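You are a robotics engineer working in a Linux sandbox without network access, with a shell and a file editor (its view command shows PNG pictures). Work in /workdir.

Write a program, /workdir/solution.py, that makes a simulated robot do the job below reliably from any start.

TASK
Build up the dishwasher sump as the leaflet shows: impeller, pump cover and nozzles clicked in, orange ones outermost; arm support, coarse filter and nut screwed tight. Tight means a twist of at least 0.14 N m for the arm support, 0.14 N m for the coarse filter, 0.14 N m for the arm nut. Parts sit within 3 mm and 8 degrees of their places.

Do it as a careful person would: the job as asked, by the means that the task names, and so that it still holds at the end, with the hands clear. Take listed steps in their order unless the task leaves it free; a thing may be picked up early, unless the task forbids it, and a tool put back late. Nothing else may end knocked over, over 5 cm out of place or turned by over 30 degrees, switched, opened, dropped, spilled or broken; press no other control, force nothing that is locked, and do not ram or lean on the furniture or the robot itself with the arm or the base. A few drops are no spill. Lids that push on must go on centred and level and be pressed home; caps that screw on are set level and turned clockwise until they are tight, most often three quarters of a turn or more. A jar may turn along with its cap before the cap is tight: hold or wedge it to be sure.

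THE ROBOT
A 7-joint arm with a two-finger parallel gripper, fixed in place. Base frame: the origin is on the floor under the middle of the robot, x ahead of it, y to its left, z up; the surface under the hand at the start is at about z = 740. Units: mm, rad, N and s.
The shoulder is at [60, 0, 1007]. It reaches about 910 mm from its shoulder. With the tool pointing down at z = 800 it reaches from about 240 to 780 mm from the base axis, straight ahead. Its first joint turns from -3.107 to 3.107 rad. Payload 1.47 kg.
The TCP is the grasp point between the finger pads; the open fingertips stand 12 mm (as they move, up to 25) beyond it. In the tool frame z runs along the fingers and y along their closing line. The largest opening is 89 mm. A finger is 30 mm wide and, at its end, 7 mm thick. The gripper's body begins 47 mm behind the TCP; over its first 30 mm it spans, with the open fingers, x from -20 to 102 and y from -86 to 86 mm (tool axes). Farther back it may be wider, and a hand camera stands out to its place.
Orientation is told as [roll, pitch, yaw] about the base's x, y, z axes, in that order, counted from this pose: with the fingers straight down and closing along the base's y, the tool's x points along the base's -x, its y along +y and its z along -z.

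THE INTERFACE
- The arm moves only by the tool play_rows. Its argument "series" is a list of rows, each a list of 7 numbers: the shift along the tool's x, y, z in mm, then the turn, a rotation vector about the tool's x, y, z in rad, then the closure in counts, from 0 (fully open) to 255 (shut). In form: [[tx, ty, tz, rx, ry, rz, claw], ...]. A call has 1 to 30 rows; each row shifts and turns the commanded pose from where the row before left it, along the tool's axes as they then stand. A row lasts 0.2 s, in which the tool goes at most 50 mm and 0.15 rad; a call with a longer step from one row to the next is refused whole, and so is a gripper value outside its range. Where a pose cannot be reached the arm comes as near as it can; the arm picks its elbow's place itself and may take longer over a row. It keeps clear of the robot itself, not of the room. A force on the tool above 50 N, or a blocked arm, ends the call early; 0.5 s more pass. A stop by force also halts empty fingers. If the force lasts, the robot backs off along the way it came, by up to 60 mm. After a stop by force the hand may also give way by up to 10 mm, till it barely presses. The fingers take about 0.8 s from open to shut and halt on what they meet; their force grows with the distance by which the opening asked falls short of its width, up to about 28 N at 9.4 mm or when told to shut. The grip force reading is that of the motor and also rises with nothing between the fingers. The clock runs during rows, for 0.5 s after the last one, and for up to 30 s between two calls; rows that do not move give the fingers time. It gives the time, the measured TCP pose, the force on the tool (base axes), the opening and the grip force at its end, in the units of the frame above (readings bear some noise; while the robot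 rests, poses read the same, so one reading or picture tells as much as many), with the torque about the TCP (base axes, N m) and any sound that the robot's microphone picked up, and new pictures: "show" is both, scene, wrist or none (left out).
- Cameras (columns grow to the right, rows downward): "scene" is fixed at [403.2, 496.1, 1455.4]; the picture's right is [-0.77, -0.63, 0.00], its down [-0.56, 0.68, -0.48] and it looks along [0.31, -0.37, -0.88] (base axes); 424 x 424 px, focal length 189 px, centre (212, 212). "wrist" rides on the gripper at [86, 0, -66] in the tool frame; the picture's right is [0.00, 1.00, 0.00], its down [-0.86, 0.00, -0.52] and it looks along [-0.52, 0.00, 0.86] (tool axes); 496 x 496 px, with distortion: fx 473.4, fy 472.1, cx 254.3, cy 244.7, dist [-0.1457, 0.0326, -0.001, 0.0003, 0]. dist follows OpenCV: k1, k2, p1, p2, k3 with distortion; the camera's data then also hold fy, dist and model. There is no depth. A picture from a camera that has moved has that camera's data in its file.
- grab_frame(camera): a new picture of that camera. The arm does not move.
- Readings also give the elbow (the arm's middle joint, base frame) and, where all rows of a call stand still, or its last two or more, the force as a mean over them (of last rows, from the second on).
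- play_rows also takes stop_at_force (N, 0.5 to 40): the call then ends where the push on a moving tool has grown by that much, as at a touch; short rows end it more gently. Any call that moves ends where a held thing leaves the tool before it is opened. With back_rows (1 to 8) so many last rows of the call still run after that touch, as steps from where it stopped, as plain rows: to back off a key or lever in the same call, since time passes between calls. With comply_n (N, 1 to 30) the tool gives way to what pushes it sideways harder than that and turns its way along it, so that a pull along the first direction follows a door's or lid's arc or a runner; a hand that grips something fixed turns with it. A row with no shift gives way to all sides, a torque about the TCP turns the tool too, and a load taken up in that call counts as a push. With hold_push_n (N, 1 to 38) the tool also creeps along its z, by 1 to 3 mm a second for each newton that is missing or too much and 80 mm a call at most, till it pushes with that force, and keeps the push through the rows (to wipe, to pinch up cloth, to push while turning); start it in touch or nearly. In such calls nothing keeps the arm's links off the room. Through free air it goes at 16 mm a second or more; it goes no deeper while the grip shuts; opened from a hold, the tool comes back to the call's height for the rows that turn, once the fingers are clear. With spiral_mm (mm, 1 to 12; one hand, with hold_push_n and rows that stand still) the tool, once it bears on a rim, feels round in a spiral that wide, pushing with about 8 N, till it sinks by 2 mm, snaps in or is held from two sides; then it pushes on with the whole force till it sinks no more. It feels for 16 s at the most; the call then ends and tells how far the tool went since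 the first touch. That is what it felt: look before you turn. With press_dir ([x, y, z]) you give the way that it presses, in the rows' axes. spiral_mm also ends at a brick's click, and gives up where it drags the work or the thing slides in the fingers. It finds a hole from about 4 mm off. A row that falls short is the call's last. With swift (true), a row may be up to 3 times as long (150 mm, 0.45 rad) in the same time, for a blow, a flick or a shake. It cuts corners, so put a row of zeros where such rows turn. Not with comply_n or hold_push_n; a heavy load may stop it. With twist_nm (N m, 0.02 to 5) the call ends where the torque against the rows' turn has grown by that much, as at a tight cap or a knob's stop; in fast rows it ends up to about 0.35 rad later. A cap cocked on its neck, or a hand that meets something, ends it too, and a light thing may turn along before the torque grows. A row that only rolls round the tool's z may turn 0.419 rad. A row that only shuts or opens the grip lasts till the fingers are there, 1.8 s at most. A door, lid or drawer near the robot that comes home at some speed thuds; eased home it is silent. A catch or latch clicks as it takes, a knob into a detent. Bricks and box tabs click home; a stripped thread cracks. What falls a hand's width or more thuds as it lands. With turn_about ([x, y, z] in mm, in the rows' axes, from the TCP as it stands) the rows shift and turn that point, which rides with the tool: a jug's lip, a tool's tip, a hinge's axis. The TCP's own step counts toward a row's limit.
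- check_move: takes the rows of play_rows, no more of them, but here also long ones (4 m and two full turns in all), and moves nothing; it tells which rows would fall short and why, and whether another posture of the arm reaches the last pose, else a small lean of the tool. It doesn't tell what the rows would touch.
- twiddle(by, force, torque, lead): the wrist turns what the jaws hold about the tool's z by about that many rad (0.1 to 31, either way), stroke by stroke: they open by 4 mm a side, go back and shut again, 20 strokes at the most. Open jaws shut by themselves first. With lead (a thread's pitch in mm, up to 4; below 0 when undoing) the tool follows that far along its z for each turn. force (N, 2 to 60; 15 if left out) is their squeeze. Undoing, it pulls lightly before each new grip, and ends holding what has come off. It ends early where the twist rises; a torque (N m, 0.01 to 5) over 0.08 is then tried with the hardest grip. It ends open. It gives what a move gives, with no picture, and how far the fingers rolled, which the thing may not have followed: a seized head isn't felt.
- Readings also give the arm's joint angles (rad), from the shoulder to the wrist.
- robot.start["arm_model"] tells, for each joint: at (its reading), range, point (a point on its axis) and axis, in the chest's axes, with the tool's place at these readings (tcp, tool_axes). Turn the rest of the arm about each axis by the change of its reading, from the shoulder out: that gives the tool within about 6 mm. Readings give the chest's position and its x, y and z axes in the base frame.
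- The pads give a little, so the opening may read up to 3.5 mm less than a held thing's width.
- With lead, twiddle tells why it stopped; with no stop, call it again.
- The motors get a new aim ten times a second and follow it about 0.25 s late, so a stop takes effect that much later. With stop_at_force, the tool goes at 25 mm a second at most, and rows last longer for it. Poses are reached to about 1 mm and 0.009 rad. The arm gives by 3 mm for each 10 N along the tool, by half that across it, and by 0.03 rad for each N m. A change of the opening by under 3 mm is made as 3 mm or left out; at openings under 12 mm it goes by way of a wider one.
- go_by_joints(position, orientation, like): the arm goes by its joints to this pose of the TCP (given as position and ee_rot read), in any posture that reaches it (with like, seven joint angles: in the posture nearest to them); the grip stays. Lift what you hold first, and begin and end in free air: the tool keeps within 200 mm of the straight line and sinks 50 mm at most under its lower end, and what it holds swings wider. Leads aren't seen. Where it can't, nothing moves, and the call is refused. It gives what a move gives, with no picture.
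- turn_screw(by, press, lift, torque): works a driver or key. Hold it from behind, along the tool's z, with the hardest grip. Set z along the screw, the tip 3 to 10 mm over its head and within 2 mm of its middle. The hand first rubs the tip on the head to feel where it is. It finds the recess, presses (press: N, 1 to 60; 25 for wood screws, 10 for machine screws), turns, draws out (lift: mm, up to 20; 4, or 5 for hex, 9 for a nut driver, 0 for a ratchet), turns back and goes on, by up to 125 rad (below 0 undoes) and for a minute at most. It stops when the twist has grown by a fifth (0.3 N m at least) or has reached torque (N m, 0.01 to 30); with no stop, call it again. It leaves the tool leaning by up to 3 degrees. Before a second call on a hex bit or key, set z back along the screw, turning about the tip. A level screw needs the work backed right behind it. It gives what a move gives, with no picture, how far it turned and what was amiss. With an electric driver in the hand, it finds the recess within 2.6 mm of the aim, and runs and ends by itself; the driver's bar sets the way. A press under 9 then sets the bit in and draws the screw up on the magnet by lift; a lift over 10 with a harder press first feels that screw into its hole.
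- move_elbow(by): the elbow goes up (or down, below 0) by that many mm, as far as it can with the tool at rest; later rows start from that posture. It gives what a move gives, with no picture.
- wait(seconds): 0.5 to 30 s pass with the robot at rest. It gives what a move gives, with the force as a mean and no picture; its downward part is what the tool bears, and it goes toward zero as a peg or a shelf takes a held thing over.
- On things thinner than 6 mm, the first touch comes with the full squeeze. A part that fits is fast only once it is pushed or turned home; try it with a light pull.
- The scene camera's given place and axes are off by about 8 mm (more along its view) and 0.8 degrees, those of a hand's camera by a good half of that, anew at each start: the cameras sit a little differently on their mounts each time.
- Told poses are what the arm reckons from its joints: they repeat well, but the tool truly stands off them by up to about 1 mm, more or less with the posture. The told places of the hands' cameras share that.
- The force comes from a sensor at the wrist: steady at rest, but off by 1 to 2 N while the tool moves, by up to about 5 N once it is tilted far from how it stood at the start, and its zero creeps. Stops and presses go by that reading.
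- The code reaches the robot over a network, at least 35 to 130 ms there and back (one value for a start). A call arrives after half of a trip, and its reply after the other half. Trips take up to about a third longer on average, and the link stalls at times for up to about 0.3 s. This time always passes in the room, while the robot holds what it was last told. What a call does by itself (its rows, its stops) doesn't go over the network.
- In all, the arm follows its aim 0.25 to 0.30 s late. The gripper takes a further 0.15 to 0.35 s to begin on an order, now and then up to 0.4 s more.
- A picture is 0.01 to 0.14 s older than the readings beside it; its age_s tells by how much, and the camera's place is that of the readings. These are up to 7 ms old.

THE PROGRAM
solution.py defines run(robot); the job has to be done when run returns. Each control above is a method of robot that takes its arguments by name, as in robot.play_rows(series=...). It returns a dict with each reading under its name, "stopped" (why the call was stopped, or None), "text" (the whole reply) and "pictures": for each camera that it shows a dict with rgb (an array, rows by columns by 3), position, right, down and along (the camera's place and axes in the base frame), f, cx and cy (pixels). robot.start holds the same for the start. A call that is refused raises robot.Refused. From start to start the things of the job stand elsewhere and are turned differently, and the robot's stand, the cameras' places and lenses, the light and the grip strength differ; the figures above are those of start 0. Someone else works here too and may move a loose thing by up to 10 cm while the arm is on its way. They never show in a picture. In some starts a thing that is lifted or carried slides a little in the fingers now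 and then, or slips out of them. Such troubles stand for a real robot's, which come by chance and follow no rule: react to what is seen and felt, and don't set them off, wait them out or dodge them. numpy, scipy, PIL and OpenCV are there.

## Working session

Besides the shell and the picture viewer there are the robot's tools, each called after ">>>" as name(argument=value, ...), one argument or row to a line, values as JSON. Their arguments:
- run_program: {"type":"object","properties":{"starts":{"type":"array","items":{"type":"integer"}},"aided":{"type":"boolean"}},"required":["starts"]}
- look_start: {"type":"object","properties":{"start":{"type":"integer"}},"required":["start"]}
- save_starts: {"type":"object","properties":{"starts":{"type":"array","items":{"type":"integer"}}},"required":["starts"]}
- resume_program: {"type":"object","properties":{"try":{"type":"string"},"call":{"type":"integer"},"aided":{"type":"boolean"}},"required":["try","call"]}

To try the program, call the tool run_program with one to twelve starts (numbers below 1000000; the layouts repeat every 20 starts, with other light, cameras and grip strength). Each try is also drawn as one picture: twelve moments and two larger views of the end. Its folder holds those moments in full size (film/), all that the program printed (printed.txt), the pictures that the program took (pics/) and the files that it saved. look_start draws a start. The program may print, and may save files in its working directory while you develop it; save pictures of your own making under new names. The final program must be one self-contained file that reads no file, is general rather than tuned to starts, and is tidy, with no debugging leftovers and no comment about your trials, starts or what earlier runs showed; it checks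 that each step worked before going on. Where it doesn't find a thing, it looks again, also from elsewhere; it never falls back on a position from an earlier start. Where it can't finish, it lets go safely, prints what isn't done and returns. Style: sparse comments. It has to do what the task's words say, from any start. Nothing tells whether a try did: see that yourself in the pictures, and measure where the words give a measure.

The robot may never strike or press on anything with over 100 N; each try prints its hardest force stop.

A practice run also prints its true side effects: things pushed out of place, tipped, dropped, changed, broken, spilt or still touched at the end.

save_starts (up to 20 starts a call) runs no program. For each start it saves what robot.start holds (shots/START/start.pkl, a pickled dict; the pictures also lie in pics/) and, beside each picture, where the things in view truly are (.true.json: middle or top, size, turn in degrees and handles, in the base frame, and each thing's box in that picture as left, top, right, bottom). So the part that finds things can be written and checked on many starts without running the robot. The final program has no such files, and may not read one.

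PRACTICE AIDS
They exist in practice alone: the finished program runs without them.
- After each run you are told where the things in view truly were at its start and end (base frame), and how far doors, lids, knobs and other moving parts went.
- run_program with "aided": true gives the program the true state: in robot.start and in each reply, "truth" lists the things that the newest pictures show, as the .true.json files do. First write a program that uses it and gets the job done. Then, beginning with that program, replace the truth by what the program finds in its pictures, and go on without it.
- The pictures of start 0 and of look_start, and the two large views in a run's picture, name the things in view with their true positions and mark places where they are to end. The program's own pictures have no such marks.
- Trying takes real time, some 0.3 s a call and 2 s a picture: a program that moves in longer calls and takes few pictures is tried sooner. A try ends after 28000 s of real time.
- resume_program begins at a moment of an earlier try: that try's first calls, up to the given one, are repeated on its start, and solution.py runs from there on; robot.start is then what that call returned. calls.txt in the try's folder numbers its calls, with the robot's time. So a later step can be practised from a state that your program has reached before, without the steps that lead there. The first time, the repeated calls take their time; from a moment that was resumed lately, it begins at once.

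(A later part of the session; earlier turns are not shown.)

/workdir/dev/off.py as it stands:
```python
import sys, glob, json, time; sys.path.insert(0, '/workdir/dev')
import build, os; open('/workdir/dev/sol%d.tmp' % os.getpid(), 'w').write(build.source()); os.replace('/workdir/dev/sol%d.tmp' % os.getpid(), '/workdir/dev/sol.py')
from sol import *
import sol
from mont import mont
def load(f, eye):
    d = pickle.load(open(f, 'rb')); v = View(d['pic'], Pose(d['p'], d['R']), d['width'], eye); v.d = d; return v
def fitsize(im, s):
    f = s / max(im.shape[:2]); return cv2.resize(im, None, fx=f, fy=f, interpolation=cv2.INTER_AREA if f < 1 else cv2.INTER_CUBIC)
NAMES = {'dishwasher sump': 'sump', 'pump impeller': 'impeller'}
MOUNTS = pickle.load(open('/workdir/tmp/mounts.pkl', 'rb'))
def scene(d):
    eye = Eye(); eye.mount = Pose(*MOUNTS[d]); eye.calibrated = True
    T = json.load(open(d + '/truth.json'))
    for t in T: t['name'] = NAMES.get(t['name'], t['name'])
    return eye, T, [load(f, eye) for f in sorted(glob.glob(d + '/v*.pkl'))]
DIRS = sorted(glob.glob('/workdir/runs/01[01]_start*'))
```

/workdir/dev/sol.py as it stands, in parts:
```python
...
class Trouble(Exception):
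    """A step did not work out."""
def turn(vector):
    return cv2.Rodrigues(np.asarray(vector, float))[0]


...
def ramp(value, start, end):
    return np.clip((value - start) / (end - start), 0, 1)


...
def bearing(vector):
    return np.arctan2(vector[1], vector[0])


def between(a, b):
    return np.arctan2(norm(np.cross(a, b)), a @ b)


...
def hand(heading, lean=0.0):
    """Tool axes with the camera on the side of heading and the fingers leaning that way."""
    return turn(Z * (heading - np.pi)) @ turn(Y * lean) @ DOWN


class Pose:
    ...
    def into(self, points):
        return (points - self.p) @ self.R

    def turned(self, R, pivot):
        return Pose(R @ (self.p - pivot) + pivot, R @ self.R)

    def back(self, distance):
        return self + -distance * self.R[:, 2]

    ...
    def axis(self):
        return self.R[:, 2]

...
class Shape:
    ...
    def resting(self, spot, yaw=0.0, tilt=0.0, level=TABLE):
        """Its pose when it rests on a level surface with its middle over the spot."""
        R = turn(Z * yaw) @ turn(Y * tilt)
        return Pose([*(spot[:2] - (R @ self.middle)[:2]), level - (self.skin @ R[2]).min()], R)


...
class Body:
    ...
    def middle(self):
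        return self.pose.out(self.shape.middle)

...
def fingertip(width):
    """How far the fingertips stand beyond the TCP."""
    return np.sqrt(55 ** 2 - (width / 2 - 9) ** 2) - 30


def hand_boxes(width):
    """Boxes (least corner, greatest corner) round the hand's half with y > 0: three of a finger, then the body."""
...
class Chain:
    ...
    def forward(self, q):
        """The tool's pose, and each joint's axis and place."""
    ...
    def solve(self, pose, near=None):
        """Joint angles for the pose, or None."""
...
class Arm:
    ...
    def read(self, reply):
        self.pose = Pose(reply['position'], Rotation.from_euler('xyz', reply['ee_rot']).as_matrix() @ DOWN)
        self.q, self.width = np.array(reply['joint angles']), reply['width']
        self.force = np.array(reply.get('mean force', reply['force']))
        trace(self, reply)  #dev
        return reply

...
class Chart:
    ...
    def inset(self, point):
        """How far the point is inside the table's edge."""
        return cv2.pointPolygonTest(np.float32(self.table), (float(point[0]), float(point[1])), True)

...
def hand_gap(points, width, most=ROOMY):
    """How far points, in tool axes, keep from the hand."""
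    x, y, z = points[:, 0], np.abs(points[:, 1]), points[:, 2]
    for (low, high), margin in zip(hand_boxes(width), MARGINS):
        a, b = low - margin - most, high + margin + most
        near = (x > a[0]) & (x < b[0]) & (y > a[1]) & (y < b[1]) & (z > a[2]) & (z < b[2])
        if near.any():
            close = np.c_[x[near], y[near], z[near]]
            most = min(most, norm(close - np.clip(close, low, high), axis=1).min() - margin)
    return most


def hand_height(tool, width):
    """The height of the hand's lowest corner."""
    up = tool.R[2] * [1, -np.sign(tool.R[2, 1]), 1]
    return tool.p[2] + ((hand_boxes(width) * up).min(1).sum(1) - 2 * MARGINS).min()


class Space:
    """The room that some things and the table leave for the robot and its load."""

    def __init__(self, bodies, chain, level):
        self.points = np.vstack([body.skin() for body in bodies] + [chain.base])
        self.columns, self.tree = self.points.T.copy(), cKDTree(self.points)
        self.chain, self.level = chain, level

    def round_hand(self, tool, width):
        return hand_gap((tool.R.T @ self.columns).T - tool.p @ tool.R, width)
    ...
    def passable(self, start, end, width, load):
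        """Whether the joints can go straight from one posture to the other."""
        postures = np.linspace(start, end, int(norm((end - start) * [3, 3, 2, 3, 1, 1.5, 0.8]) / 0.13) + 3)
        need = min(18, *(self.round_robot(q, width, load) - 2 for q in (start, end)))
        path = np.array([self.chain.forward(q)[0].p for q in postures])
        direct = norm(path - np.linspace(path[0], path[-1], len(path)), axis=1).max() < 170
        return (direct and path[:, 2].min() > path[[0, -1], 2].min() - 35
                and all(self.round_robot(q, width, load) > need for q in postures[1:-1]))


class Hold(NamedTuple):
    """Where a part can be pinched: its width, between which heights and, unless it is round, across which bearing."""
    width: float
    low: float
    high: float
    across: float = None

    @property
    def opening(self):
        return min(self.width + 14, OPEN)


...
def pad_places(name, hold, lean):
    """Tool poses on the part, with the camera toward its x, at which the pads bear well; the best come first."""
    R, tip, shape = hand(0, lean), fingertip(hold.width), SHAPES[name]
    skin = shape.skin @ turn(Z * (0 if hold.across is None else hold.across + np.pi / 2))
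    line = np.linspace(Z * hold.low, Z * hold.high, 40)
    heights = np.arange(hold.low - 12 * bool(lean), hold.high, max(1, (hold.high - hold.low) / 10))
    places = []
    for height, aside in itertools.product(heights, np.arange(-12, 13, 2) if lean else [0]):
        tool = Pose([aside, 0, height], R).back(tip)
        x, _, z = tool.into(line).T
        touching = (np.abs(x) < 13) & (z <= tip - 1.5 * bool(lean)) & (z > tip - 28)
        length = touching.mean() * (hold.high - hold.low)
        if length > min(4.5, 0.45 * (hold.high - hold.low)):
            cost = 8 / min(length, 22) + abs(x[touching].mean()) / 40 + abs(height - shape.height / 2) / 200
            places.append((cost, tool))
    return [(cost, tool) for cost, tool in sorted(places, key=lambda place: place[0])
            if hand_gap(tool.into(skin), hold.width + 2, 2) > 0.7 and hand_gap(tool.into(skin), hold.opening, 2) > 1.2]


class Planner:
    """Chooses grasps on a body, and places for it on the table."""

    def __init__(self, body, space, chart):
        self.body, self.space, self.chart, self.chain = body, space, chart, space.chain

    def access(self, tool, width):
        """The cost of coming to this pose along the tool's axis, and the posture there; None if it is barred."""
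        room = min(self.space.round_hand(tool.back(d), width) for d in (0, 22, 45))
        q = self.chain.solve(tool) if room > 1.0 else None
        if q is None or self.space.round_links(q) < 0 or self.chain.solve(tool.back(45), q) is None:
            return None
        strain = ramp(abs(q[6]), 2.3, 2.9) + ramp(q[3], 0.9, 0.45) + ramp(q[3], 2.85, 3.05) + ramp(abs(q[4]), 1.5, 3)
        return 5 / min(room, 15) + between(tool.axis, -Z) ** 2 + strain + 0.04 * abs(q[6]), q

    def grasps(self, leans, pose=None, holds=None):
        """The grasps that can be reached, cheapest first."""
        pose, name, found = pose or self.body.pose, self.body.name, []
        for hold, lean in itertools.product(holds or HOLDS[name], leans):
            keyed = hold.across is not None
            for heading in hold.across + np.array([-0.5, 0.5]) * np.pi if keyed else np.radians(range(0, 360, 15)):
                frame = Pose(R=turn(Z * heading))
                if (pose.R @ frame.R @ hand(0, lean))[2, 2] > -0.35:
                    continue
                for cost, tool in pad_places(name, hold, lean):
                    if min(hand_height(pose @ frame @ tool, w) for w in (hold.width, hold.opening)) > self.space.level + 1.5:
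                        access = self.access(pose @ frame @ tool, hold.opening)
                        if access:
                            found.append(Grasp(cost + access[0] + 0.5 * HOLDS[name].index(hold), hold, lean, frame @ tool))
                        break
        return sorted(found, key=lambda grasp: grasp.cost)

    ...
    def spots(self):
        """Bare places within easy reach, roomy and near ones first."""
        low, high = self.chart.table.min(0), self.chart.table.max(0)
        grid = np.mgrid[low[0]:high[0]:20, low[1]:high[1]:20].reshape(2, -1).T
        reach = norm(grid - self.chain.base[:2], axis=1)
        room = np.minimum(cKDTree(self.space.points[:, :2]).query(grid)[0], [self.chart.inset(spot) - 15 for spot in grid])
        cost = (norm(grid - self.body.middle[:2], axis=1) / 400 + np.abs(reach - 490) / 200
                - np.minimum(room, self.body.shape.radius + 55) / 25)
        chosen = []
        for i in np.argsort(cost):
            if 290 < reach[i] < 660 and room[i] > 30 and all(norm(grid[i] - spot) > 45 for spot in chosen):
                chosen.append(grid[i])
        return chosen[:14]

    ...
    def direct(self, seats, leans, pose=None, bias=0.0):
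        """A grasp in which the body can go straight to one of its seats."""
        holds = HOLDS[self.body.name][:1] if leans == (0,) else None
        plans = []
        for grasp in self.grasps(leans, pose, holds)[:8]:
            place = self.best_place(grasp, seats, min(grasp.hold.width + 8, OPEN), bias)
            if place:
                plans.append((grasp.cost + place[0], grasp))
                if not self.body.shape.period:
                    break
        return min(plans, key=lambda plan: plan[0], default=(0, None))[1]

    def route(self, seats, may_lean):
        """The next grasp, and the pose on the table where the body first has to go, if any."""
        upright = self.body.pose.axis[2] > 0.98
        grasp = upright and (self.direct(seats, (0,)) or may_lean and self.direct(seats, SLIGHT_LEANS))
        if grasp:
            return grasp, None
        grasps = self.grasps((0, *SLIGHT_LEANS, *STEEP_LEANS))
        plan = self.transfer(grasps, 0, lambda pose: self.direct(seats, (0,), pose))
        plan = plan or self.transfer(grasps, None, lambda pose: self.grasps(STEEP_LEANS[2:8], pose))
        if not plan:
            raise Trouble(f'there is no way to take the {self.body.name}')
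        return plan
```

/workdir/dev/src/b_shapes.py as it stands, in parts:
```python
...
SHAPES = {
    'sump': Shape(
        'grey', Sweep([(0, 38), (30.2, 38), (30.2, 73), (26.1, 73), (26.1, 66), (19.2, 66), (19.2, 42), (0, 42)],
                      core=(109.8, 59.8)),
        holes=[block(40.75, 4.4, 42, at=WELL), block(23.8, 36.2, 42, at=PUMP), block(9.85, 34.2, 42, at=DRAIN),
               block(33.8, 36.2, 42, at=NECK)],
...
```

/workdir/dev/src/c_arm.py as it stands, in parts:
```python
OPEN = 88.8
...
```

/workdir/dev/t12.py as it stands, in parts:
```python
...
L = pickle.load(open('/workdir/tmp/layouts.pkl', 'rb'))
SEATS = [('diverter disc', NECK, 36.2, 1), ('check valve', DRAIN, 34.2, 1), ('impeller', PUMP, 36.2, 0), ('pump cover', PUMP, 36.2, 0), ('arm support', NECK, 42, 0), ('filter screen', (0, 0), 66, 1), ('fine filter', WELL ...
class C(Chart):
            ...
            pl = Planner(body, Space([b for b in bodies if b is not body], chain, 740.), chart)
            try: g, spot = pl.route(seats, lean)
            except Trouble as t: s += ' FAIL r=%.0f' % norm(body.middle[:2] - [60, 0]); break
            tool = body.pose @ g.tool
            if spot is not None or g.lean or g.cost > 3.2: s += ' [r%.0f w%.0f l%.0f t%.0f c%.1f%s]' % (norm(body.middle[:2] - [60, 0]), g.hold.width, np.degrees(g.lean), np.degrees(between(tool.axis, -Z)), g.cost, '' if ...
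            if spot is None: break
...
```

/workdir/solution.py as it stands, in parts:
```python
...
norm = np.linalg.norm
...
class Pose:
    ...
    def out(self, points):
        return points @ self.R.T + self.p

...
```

View /workdir/tmp/m.png

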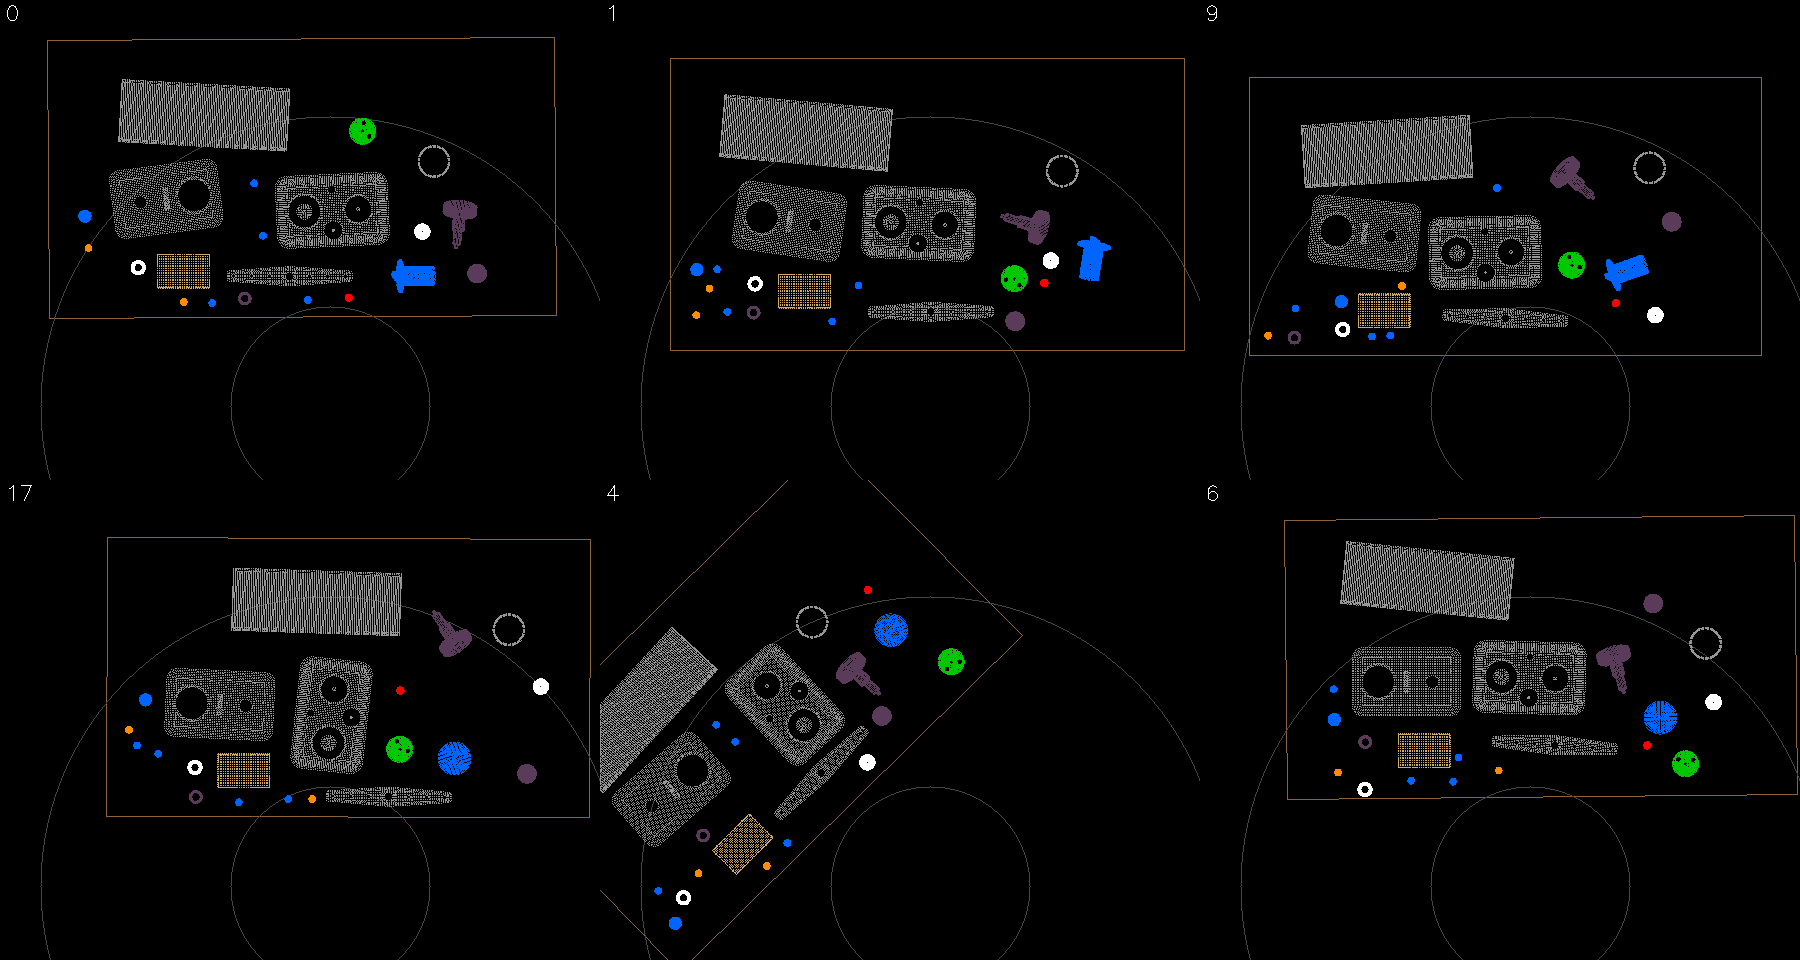

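```bash
cd /workdir; cat > dev/src/f_plan.py <<'E'
MARGINS = np.array([0, 0.5, 1, 1, 2, 4, 5])
ROOMY = 25.0
SLIGHT_LEANS = tuple(np.radians(np.outer([10, 20, 30], [1, -1]).ravel()))
STEEP_LEANS = tuple(np.radians(np.outer([40, 50, 60, 70, 80, 90, 105, 120, 135, 150], [1, -1]).ravel()))


def hand_gap(points, width, most=ROOMY):
    """How far points, in tool axes, keep from the hand."""
    x, y, z = points[:, 0], np.abs(points[:, 1]), points[:, 2]
    for (low, high), margin in zip(hand_boxes(width), MARGINS):
        a, b = low - margin - most, high + margin + most
        near = (x > a[0]) & (x < b[0]) & (y > a[1]) & (y < b[1]) & (z > a[2]) & (z < b[2])
        if near.any():
            close = np.c_[x[near], y[near], z[near]]
            most = min(most, norm(close - np.clip(close, low, high), axis=1).min() - margin)
    return most


def hand_height(tool, width):
    """The height of the hand's lowest corner."""
    up = tool.R[2] * [1, -np.sign(tool.R[2, 1]), 1]
    return tool.p[2] + ((hand_boxes(width) * up).min(1).sum(1) - 2 * MARGINS).min()


class Space:
    """The room that some things and the table leave for the robot and its load."""

    def __init__(self, bodies, chain, level):
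        self.points = np.vstack([body.skin() for body in bodies] + [chain.base])
        self.columns, self.tree = self.points.T.copy(), cKDTree(self.points)
        self.chain, self.level = chain, level

    def round_hand(self, tool, width):
        return hand_gap((tool.R.T @ self.columns).T - tool.p @ tool.R, width)

    def round_points(self, points, radii=0.0):
        distances = self.tree.query(points, distance_upper_bound=np.max(radii) + ROOMY)[0]
        return min(ROOMY, (distances - radii).min())

    def round_links(self, q):
        tool, _, joints = self.chain.forward(q)
        centres = np.vstack([[tool.back(d).p for d in (190, 230, 270)], np.linspace(joints[5], joints[3], 6)])
        radii = np.r_[np.full(3, 55), np.full(6, 80)]
        return min(self.round_points(centres, radii), (centres[:, 2] - radii).min() - self.level)

    def round_robot(self, q, width, load):
        tool = self.chain.forward(q)[0]
        room = min(self.round_hand(tool, width), self.round_links(q), hand_height(tool, width) - self.level)
        if load is None:
            return room
        points = tool.out(load)
        return min(room, self.round_points(points), points[:, 2].min() - self.level)

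    def passable(self, start, end, width, load):
        """Whether the joints can go straight from one posture to the other."""
        postures = np.linspace(start, end, int(norm((end - start) * [3, 3, 2, 3, 1, 1.5, 0.8]) / 0.13) + 3)
        need = min(18, *(self.round_robot(q, width, load) - 2 for q in (start, end)))
        path = np.array([self.chain.forward(q)[0].p for q in postures])
        direct = norm(path - np.linspace(path[0], path[-1], len(path)), axis=1).max() < 170
        return (direct and path[:, 2].min() > path[[0, -1], 2].min() - 35
                and all(self.round_robot(q, width, load) > need for q in postures[1:-1]))


class Hold(NamedTuple):
    """Where a part can be pinched: its width, between which heights and, unless it is round, across which bearing."""
    width: float
    low: float
    high: float
    across: float = None

    def opened(self, by):
        return min(self.width + by, OPEN)


HOLDS = {
    'diverter disc': [Hold(18, 5.5, 15)],
    'check valve': [Hold(12, 11, 22)],
    'impeller': [Hold(14, 9.5, 17)],
    'pump cover': [Hold(46.8, 8.5, 23)],
    'arm support': [Hold(30, 22, 62), Hold(20, 64, 100), Hold(84, 1, 17)],
    'filter screen': [Hold(10, 4.5, 17, 0), Hold(52, 4.5, 17, np.pi / 2)],
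    'fine filter': [Hold(80, 77.5, 86)],
    'coarse filter': [Hold(11, 87.5, 101, np.pi / 2), Hold(48, 5, 80)],
    'bearing ring': [Hold(36, 2, 10)],
    'spray arm': [Hold(48, 2, 16, np.pi / 2), Hold(38, 16.8, 20, 0)],
    'blue nozzle': [Hold(17, 8.5, 16)],
    'orange nozzle': [Hold(17, 8.5, 16)],
    'thrust washer': [Hold(32, 1.8, 8)],
    'arm nut': [Hold(31, 2, 12.3)],
}


class Grasp(NamedTuple):
    cost: float
    hold: Hold
    lean: float
    opening: float
    tool: Pose


@functools.cache
def pad_places(name, hold, lean):
    """Tool poses on the part, with the camera toward its x, at which the pads bear well; the best come first."""
    R, tip, shape = hand(0, lean), fingertip(hold.width), SHAPES[name]
    skin = shape.skin @ turn(Z * (0 if hold.across is None else hold.across + np.pi / 2))
    line = np.linspace(Z * hold.low, Z * hold.high, 40)
    heights = np.arange(hold.low - 12 * bool(lean), hold.high + 12, max(1, (hold.high - hold.low) / 10))
    places = []
    for height, aside in itertools.product(heights, np.arange(-12, 13, 2) if lean else [0]):
        tool = Pose([aside, 0, height], R).back(tip)
        x, _, z = tool.into(line).T
        touching = (np.abs(x) < 13) & (z < tip - 1.5 * bool(lean) + 0.1) & (z > tip - 28)
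        length = touching.mean() * (hold.high - hold.low)
        if length > min(4.5, 0.45 * (hold.high - hold.low)):
            cost = 8 / min(length, 22) + abs(x[touching].mean()) / 40 + abs(height - shape.height / 2) / 200
            places.append((cost, tool))
    return [(cost, tool) for cost, tool in sorted(places, key=lambda place: place[0])
            if all(hand_gap(tool.into(skin), hold.opened(by), 2) > 0.7 for by in (2, 14))]


class Planner:
    """Chooses grasps on a body, and places for it on the table."""

    def __init__(self, body, space, chart):
        self.body, self.space, self.chart, self.chain = body, space, chart, space.chain

    def access(self, tool, width):
        """The cost of coming to this pose along the tool's axis, and the posture there; None if it is barred."""
        room = self.space.round_hand(tool, width)
        q = self.chain.solve(tool) if room > 1 else None
        if q is None or self.space.round_links(q) < 0 or self.chain.solve(tool.back(45), q) is None:
            return None
        room = min(room, *(self.space.round_hand(tool.back(d), width) for d in (22, 45)))
        strain = ramp(abs(q[6]), 2.3, 2.9) + ramp(q[3], 0.9, 0.45) + ramp(q[3], 2.85, 3.05) + ramp(abs(q[4]), 1.5, 3)
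        return (5 / min(room, 15) + between(tool.axis, -Z) ** 2 + strain + 0.04 * abs(q[6]), q) if room > 1 else None

    def grasps(self, leans, pose=None, holds=None):
        """The grasps that can be reached, cheapest first."""
        pose, name, found = pose or self.body.pose, self.body.name, []
        for hold, lean in itertools.product(holds or HOLDS[name], leans):
            keyed = hold.across is not None
            for heading in hold.across + np.array([-0.5, 0.5]) * np.pi if keyed else np.radians(range(0, 360, 15)):
                frame = Pose(R=turn(Z * heading))
                if (pose.R @ frame.R @ hand(0, lean))[2, 2] > -0.35:
                    continue
                cost, tool = next(((cost, frame @ tool) for cost, tool in pad_places(name, hold, lean)
                                   if self.above_table(pose @ frame @ tool, hold)), (0, None))
                narrow = tool and self.space.round_hand(pose @ tool, hold.opened(14)) < 5
                opening = hold.opened(7 if narrow else 14)
                access = tool and self.access(pose @ tool, opening)
                if access:
                    found.append(Grasp(cost + access[0] + 0.5 * (narrow + HOLDS[name].index(hold)), hold, lean, opening, tool))
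        return sorted(found, key=lambda grasp: grasp.cost)

    def above_table(self, tool, hold):
        return all(hand_height(tool, hold.opened(by)) > self.space.level + 1.5 for by in (0, 14))

    def best_place(self, grasp, poses, bias=0.0):
        """The cheapest of the poses for the body in this grasp, as (cost, pose), or None; bias favours a low roll."""
        options = []
        for pose in poses:
            access = self.above_table(pose @ grasp.tool, grasp.hold) and self.access(pose @ grasp.tool, grasp.hold.opened(8))
            if access:
                options.append((access[0] + bias * access[1][6], pose))
        return min(options, key=lambda option: option[0], default=None)

    def spots(self):
        """Bare places within easy reach, roomy and near ones first."""
        low, high = self.chart.table.min(0), self.chart.table.max(0)
        grid = np.mgrid[low[0]:high[0]:20, low[1]:high[1]:20].reshape(2, -1).T
        reach = norm(grid - self.chain.base[:2], axis=1)
        room = np.minimum(cKDTree(self.space.points[:, :2]).query(grid)[0], [self.chart.inset(spot) - 15 for spot in grid])
        cost = (norm(grid - self.body.middle[:2], axis=1) / 400 + np.abs(reach - 490) / 200
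                - np.minimum(room, self.body.shape.radius + 55) / 25)
        chosen = []
        for i in np.argsort(cost):
            if 290 < reach[i] < 660 and room[i] > 30 and all(norm(grid[i] - spot) > 45 for spot in chosen):
                chosen.append(grid[i])
        return chosen[:14]

    def rests(self, spot, upright):
        """Poses at the spot, upright or as the body rests now, in which it keeps clear of the rest."""
        shape = self.body.shape
        first = shape.resting(spot, level=self.space.level) if upright else self.body.pose + np.r_[spot - self.body.middle[:2], 0]
        poses = [first.turned(turn(Z * yaw), np.r_[spot, 0]) for yaw in np.radians(range(0, 360, 20))]
        return [pose for pose in poses if self.space.round_points(pose.out(shape.skin[::3])) > 15
                and min(self.chart.inset(point) for point in pose.out(shape.skin[::len(shape.skin) // 30])) > 12]

    def transfer(self, grasps, upright, suits):
        """A grasp, and a pose on the table to bring the body to that suits what comes next."""
        rests = [self.rests(spot, upright) for spot in self.spots()]
        plans, tried = [], set()
        for grasp in grasps:
            kind = grasp.hold, grasp.lean
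            if kind in tried or len(plans) > 3 or upright and abs(grasp.lean) > 1.6:
                continue
            tried.add(kind)
            for rank, poses in enumerate(rests):
                place = self.best_place(grasp, poses)
                if place and suits(place[1]):
                    plans.append((grasp.cost + place[0] + 0.1 * rank, grasp, place[1]))
                    break
        return min(plans, key=lambda plan: plan[0], default=(None,))[1:]

    def direct(self, seats, leans, holds):
        """A grasp in which the body can go straight to one of its seats."""
        plans = []
        for grasp in self.grasps(leans, holds=holds)[:8 if self.body.shape.period else 1]:
            place = self.best_place(grasp, seats)
            if place:
                plans.append((grasp.cost + place[0], grasp))
        return min(plans, key=lambda plan: plan[0], default=(0, None))[1]

    def route(self, seats):
        """The next grasp, and the pose on the table where the body first has to go, if any."""
        large = self.body.shape.radius > 100
        holds = HOLDS[self.body.name][:None if large else 1]
        if self.body.pose.axis[2] > 0.98:
            grasp = self.direct(seats, (0, *SLIGHT_LEANS) if large else (0,), holds)
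            if grasp:
                return grasp, None
        grasps = self.grasps((0, *SLIGHT_LEANS, *STEEP_LEANS))
        plan = (self.transfer(grasps, True, lambda pose: self.grasps((0,), pose, holds))
                or self.transfer(grasps, False, lambda pose: self.grasps(STEEP_LEANS[2:10], pose)))
        if not plan:
            raise Trouble(f'there is no way to take the {self.body.name}')
        return plan
E
sed -i 's/pl.route(seats, lean)/pl.route(seats)/' dev/t12.py; sed -i "s/g.cost > 3.2/g.cost > 2.6/" dev/t12.py
cd dev; export OMP_NUM_THREADS=1 OPENBLAS_NUM_THREADS=1; (timeout 500 python3 t12.py 0 1 2 3 4 5 6 10 11 12 > ../tmp/a.txt 2>&1 & timeout 500 python3 t12.py 7 8 9 13 14 15 16 17 18 19 > ../tmp/b.txt 2>&1; wait); cat ../tmp/a.txt ../tmp/b.txt
```

```text
0 arm support [r550 w30 l80 t34 c1.3 ->r562 tilt0] 3s; coarse filter [r386 w11 l60 t24 c1.6 ->r490 tilt0] 3s; spray arm [r340 w38 l0 t0 c4.4] 0s; arm nut [r775 w31 l20 t20 c1.8 ->r506 tilt0] 2s
1 arm support [r514 w30 l-105 t6 c0.8 ->r552 tilt111] [r499 w20 l-60 t51 c2.2 ->r499 tilt0] 5s; coarse filter [r548 w11 l70 t20 c1.6 ->r492 tilt0] 1s; spray arm [r235 w48 l-20 t20 c2.1] 0s
2 check valve [r727 w12 l10 t10 c1.2 ->r439 tilt0] 1s; arm support [r603 w30 l80 t34 c1.1 ->r576 tilt0] 2s; filter screen [r712 w10 l-10 t10 c1.3] 0s; coarse filter [r544 w48 l60 t18 c1.7 ->r490 tilt0] 1s
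3 pump cover [r738 w47 l10 t10 c1.0 ->r492 tilt0] 2s; arm support [r380 w20 l90 t21 c1.5 ->r470 tilt0] 2s; coarse filter [r540 w11 l60 t23 c1.6 ->r499 tilt0] 1s; blue nozzle [r787 w17 l20 t20 c1.5 ->r467 tilt0] 2s
4 check valve [r756 w12 l10 t10 c1.3 ->r507 tilt0] 1s; arm support [r541 w30 l80 t31 c1.1 ->r492 tilt0] 2s; fine filter [r723 w80 l10 t10 c1.4 ->r492 tilt0] 2s; spray arm FAIL r=392 1s
5 arm support [r671 w30 l80 t34 c2.3 ->r638 tilt0] 2s; coarse filter [r519 w11 l60 t18 c1.5 ->r490 tilt0] 1s; spray arm [r335 w38 l0 t0 c4.4] 0s; orange nozzle [r549 w17 l40 t40 c3.2 ->r532 tilt0] 1s; thrust washer [r774 w32 l20 t20 c2.7 ->r590 tilt0] 2s
6 pump cover [r770 w47 l20 t20 c1.1 ->r544 tilt0] 1s; arm support [r577 w30 l80 t34 c2.4 ->r616 tilt0] 2s; fine filter [r749 w80 l10 t10 c1.6 ->r588 tilt0] 1s
10 check valve [r752 w12 l10 t10 c1.2 ->r490 tilt0] 1s; arm support [r742 w30 l105 t15 c0.9 ->r452 tilt111] [r483 w30 l80 t34 c1.1 ->r483 tilt0] 5s; coarse filter [r629 w11 l-40 t38 c1.9 ->r490 tilt0] 1s; spray arm [r388 w38 l0 t0 c4.6] 0s; orange nozzle [r785 w17 l20 t20 c1.5 ->r640 tilt0] 1s; orange nozzle [r686 w17 l0 t0 c2.9] 0s
11 arm support [r622 w30 l105 t6 c0.8 ->r454 tilt111] [r503 w30 l80 t31 c1.0 ->r512 tilt0] 4s; coarse filter [r454 w11 l-60 t20 c1.6 ->r490 tilt0] 1s; blue nozzle [r187 w17 l-20 t20 c1.8 ->r491 tilt0] 1s; blue nozzle [r178 w17 l-30 t30 c1.8 ->r487 tilt0] 1s
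12 check valve [r799 w12 l20 t20 c1.6 ->r580 tilt0] 1s; arm support [r638 w20 l90 t25 c1.5 ->r550 tilt0] 1s; coarse filter [r757 w48 l70 t35 c1.6 ->r540 tilt0] 1s; spray arm [r424 w38 l10 t10 c6.8] 0s
7 check valve [r776 w12 l20 t20 c1.3 ->r522 tilt0] 1s; arm support [r833 w84 l135 t27 c2.3 ->r564 tilt111] [r614 w30 l105 t6 c0.8 ->r562 tilt111] [r614 w30 l105 t6 c0.7 ->r562 tilt111] [r614 w30 l105 t6 c0.7 ->r562 tilt111] 11s; filter screen [r729 w52 l10 t10 c1.8] 1s; coarse filter [r641 w11 l60 t18 c1.5 ->r490 tilt0] 3s; orange nozzle [r518 w17 l0 t0 c2.7] 0s; thrust washer [r820 w32 l30 t30 c3.5 ->r474 tilt0] 2s; arm nut [r754 w31 l20 t20 c1.8 ->r474 tilt0] 2s
8 arm support [r707 w30 l-105 t6 c0.8 ->r549 tilt111] [r497 w20 l-60 t51 c2.2 ->r497 tilt0] 5s; filter screen [r817 w10 l40 t40 c2.1 ->r486 tilt0] 1s; coarse filter [r672 w11 l-50 t30 c1.7 ->r490 tilt0] 1s; blue nozzle [r755 w17 l20 t20 c1.5 ->r491 tilt0] 2s; blue nozzle [r793 w17 l20 t20 c1.6 ->r491 tilt0] 1s; thrust washer [r738 w32 l10 t10 c2.7 ->r488 tilt0] 2s
9 arm support [r567 w30 l80 t31 c1.1 ->r525 tilt0] 2s; coarse filter [r414 w11 l-60 t21 c1.6 ->r489 tilt0] 1s; spray arm [r228 w48 l-20 t20 c3.5] 0s; blue nozzle [r391 w17 l0 t0 c2.8] 0s; orange nozzle [r438 w17 l0 t0 c2.7] 0s
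13 arm support [r710 w30 l105 t6 c0.8 ->r497 tilt111] [r540 w30 l70 t41 c1.6 ->r540 tilt0] 4s; filter screen [r749 w10 l20 t20 c1.5] 0s; coarse filter [r448 w48 l60 t19 c1.7 ->r489 tilt0] 1s; bearing ring [r845 w36 l40 t40 c2.9 ->r635 tilt0] 2s; orange nozzle [r758 w17 l20 t20 c1.5 ->r480 tilt0] 2s; arm nut [r781 w31 l20 t20 c1.8 ->r480 tilt0] 2s
14 arm support [r788 w84 l135 t24 c2.2 ->r433 tilt111] [r486 w30 l80 t31 c1.0 ->r486 tilt0] 5s; coarse filter [r561 w11 l-60 t19 c1.5 ->r497 tilt0] 1s; bearing ring [r784 w36 l20 t20 c2.3 ->r573 tilt0] 2s
15 arm support [r738 w30 l120 t9 c1.1 ->r514 tilt111] [r567 w20 l90 t21 c1.5 ->r567 tilt0] 4s; filter screen [r795 w10 l30 t30 c1.6] 0s; fine filter [r716 w80 l10 t10 c1.4 ->r567 tilt0] 2s; coarse filter [r568 w11 l-60 t22 c1.6 ->r494 tilt0] 1s; blue nozzle [r784 w17 l20 t20 c1.6 ->r517 tilt0] 1s; arm nut [r756 w31 l10 t10 c1.9 ->r493 tilt0] 2s
16 arm support [r618 w30 l80 t34 c1.4 ->r502 tilt0] 2s; filter screen [r721 w52 l10 t10 c1.8] 0s; coarse filter [r435 w11 l60 t19 c1.5 ->r483 tilt0] 1s; blue nozzle [r832 w17 l30 t30 c2.1 ->r468 tilt0] 1s; orange nozzle [r786 w17 l20 t20 c1.5 ->r468 tilt0] 1s; arm nut [r802 w31 l30 t30 c1.9 ->r468 tilt0] 2s
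17 impeller [r726 w14 l10 t10 c1.5 ->r498 tilt0] 1s; arm support [r705 w30 l-105 t15 c0.9 ->r574 tilt111] [r524 w20 l-60 t53 c3.1 ->r524 tilt0] 5s; fine filter [r781 w80 l20 t20 c1.5 ->r498 tilt0] 1s; spray arm [r267 w48 l-10 t10 c1.4] 0s; blue nozzle [r241 w17 l-20 t20 c1.5 ->r489 tilt0] 2s; orange nozzle [r222 w17 l-20 t20 c2.0 ->r489 tilt0] 1s
18 arm support [r651 w30 l-105 t6 c0.8 ->r593 tilt111] [r541 w20 l-60 t51 c2.2 ->r541 tilt0] 5s; filter screen [r596 w10 l-20 t20 c1.5] 0s; coarse filter [r486 w11 l-70 t8 c1.5 ->r494 tilt0] 1s; spray arm [r291 w38 l0 t0 c4.7] 0s; blue nozzle [r725 w17 l10 t10 c1.5 ->r518 tilt0] 1s; blue nozzle [r225 w17 l-20 t20 c1.9 ->r487 tilt0] 1s
19 pump cover [r215 w47 l-20 t20 c1.1 ->r480 tilt0] 2s; arm support [r415 w30 l70 t41 c1.6 ->r489 tilt0] 2s; fine filter [r723 w80 l10 t10 c1.4 ->r489 tilt0] 1s; coarse filter [r558 w48 l60 t18 c1.7 ->r491 tilt0] 1s; blue nozzle [r225 w17 l-20 t20 c1.5 ->r489 tilt0] 2s
```

```bash
cd /workdir; python3 - <<'E'
p='dev/src/f_plan.py'; s=open(p).read()
s=s.replace("Hold(38, 16.8, 20, 0)","Hold(38, 16.8, 20)")
s=s.replace('''                narrow = tool and self.space.round_hand(pose @ tool, hold.opened(14)) < 5
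                opening = hold.opened(7 if narrow else 14)
                access = tool and self.access(pose @ tool, opening)
''','''                if not tool or hand_gap(tool.into(self.body.shape.skin), hold.opened(7), 2) < 0.5:
                    continue
                narrow = self.space.round_hand(pose @ tool, hold.opened(14)) < 5
                opening = hold.opened(7 if narrow else 14)
                access = self.access(pose @ tool, opening)
''')
a=s.index("    def best_place("); b=s.index("    def spots(")
s=s[:a]+'''    def places(self, grasp, poses, bias=0.0):
        """(cost, pose) for those poses that the body can be brought to in this grasp; bias favours a low last joint."""
        options = []
        for pose in poses:
            access = self.above_table(pose @ grasp.tool, grasp.hold) and self.access(pose @ grasp.tool, grasp.hold.opened(8))
            if access:
                options.append((access[0] + bias * access[1][6], pose))
        return sorted(options, key=lambda option: option[0])

'''+s[b:]
a=s.index("    def transfer(")
s=s[:a]+'''    def transfer(self, grasps, upright, leans, holds=None):
        """A grasp, and a pose on the table to bring the body to, from which it can be taken with one of the leans."""
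        rests = [self.rests(spot, upright) for spot in self.spots()]
        kinds = {(grasp.hold, grasp.lean): grasp for grasp in grasps[::-1] if not upright or abs(grasp.lean) < 1.6}
        plans = []
        for grasp in sorted(kinds.values(), key=lambda grasp: grasp.cost):
            for rank, poses in enumerate(rests):
                places = self.places(grasp, poses)[:1 if upright else None]
                found = [(grasp.cost + cost + then.cost + 0.1 * rank, grasp, pose) for cost, pose in places
                         for then in self.grasps(leans, pose, holds)[:1]]
                plans += found
                if found:
                    break
            if len(plans) > 3:
                break
        return min(plans, key=lambda plan: plan[0], default=(None,))[1:]

    def direct(self, seats, leans, holds):
        """A grasp in which the body can go straight to one of its seats."""
        plans = [(grasp.cost + cost, grasp) for grasp in self.grasps(leans, holds=holds)[:12 if self.body.shape.period else 1]
                 for cost, _ in self.places(grasp, seats)]
        return min(plans, key=lambda plan: plan[0], default=(0, None))[1]

    def route(self, seats):
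        """The next grasp, and the pose on the table where the body first has to go, if any."""
        large = self.body.shape.radius > 100
        holds = HOLDS[self.body.name][:None if large else 1]
        if self.body.pose.axis[2] > 0.98:
            grasp = self.direct(seats, (0, *SLIGHT_LEANS) if large else (0,), holds)
            if grasp:
                return grasp, None
        grasps = self.grasps((0, *SLIGHT_LEANS, *STEEP_LEANS))
        plan = self.transfer(grasps, True, (0,), holds) or self.transfer(grasps, False, STEEP_LEANS[4:10:2])
        if not plan:
            raise Trouble(f'there is no way to take the {self.body.name}')
        return plan
'''
open(p,'w').write(s)
E
cd dev; export OMP_NUM_THREADS=1 OPENBLAS_NUM_THREADS=1; (timeout 500 python3 t12.py 0 1 4 5 10 12 > ../tmp/a.txt 2>&1 & timeout 500 python3 t12.py 7 8 9 13 17 18 > ../tmp/b.txt 2>&1; wait); cat ../tmp/a.txt ../tmp/b.txt | tr ';' '\n' | grep -E "arm support|spray|FAIL|Error|line"
```

```text
0 arm support [r550 w30 l80 t34 c1.3 ->r562 tilt0] 4s
 spray arm [r340 w38 l0 t0 c3.4] 1s
1 arm support [r514 w30 l-105 t6 c0.8 ->r540 tilt111] [r499 w30 l80 t31 c1.1 ->r499 tilt0] 5s
 spray arm [r235 w48 l-20 t20 c2.1] 0s
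 arm support [r541 w30 l80 t31 c1.1 ->r492 tilt0] 2s
 spray arm [r392 w38 l0 t0 c4.0] 0s
5 arm support [r671 w30 l80 t34 c2.3 ->r638 tilt0] 2s
 spray arm [r335 w38 l0 t0 c3.9] 0s
 arm support [r742 w30 l105 t15 c0.9 ->r469 tilt111] [r483 w30 l80 t31 c1.1 ->r483 tilt0] 5s
 spray arm [r388 w38 l0 t0 c3.7] 0s
 arm support [r638 w20 l90 t25 c1.5 ->r550 tilt0] 1s
 spray arm [r424 w38 l0 t0 c4.9] 0s
 arm support [r833 w84 l135 t27 c2.3 ->r612 tilt111] [r614 w30 l70 t41 c1.7 ->r643 tilt0] 5s
8 arm support [r707 w30 l-105 t6 c0.8 ->r540 tilt111] [r497 w30 l80 t31 c1.1 ->r497 tilt0] 5s
9 arm support [r567 w30 l80 t31 c1.1 ->r525 tilt0] 2s
 spray arm [r228 w48 l-20 t20 c3.5] 0s
13 arm support [r710 w30 l105 t6 c0.8 ->r497 tilt111] [r540 w30 l70 t41 c1.6 ->r540 tilt0] 4s
 arm support [r705 w30 l-105 t15 c0.9 ->r517 tilt111] [r524 w30 l80 t31 c1.1 ->r524 tilt0] 4s
 spray arm [r267 w48 l-10 t10 c1.4] 0s
18 arm support [r651 w30 l-105 t6 c0.8 ->r589 tilt111] [r541 w30 l80 t31 c1.1 ->r541 tilt0] 6s
 spray arm [r291 w38 l0 t0 c4.6] 0s
```

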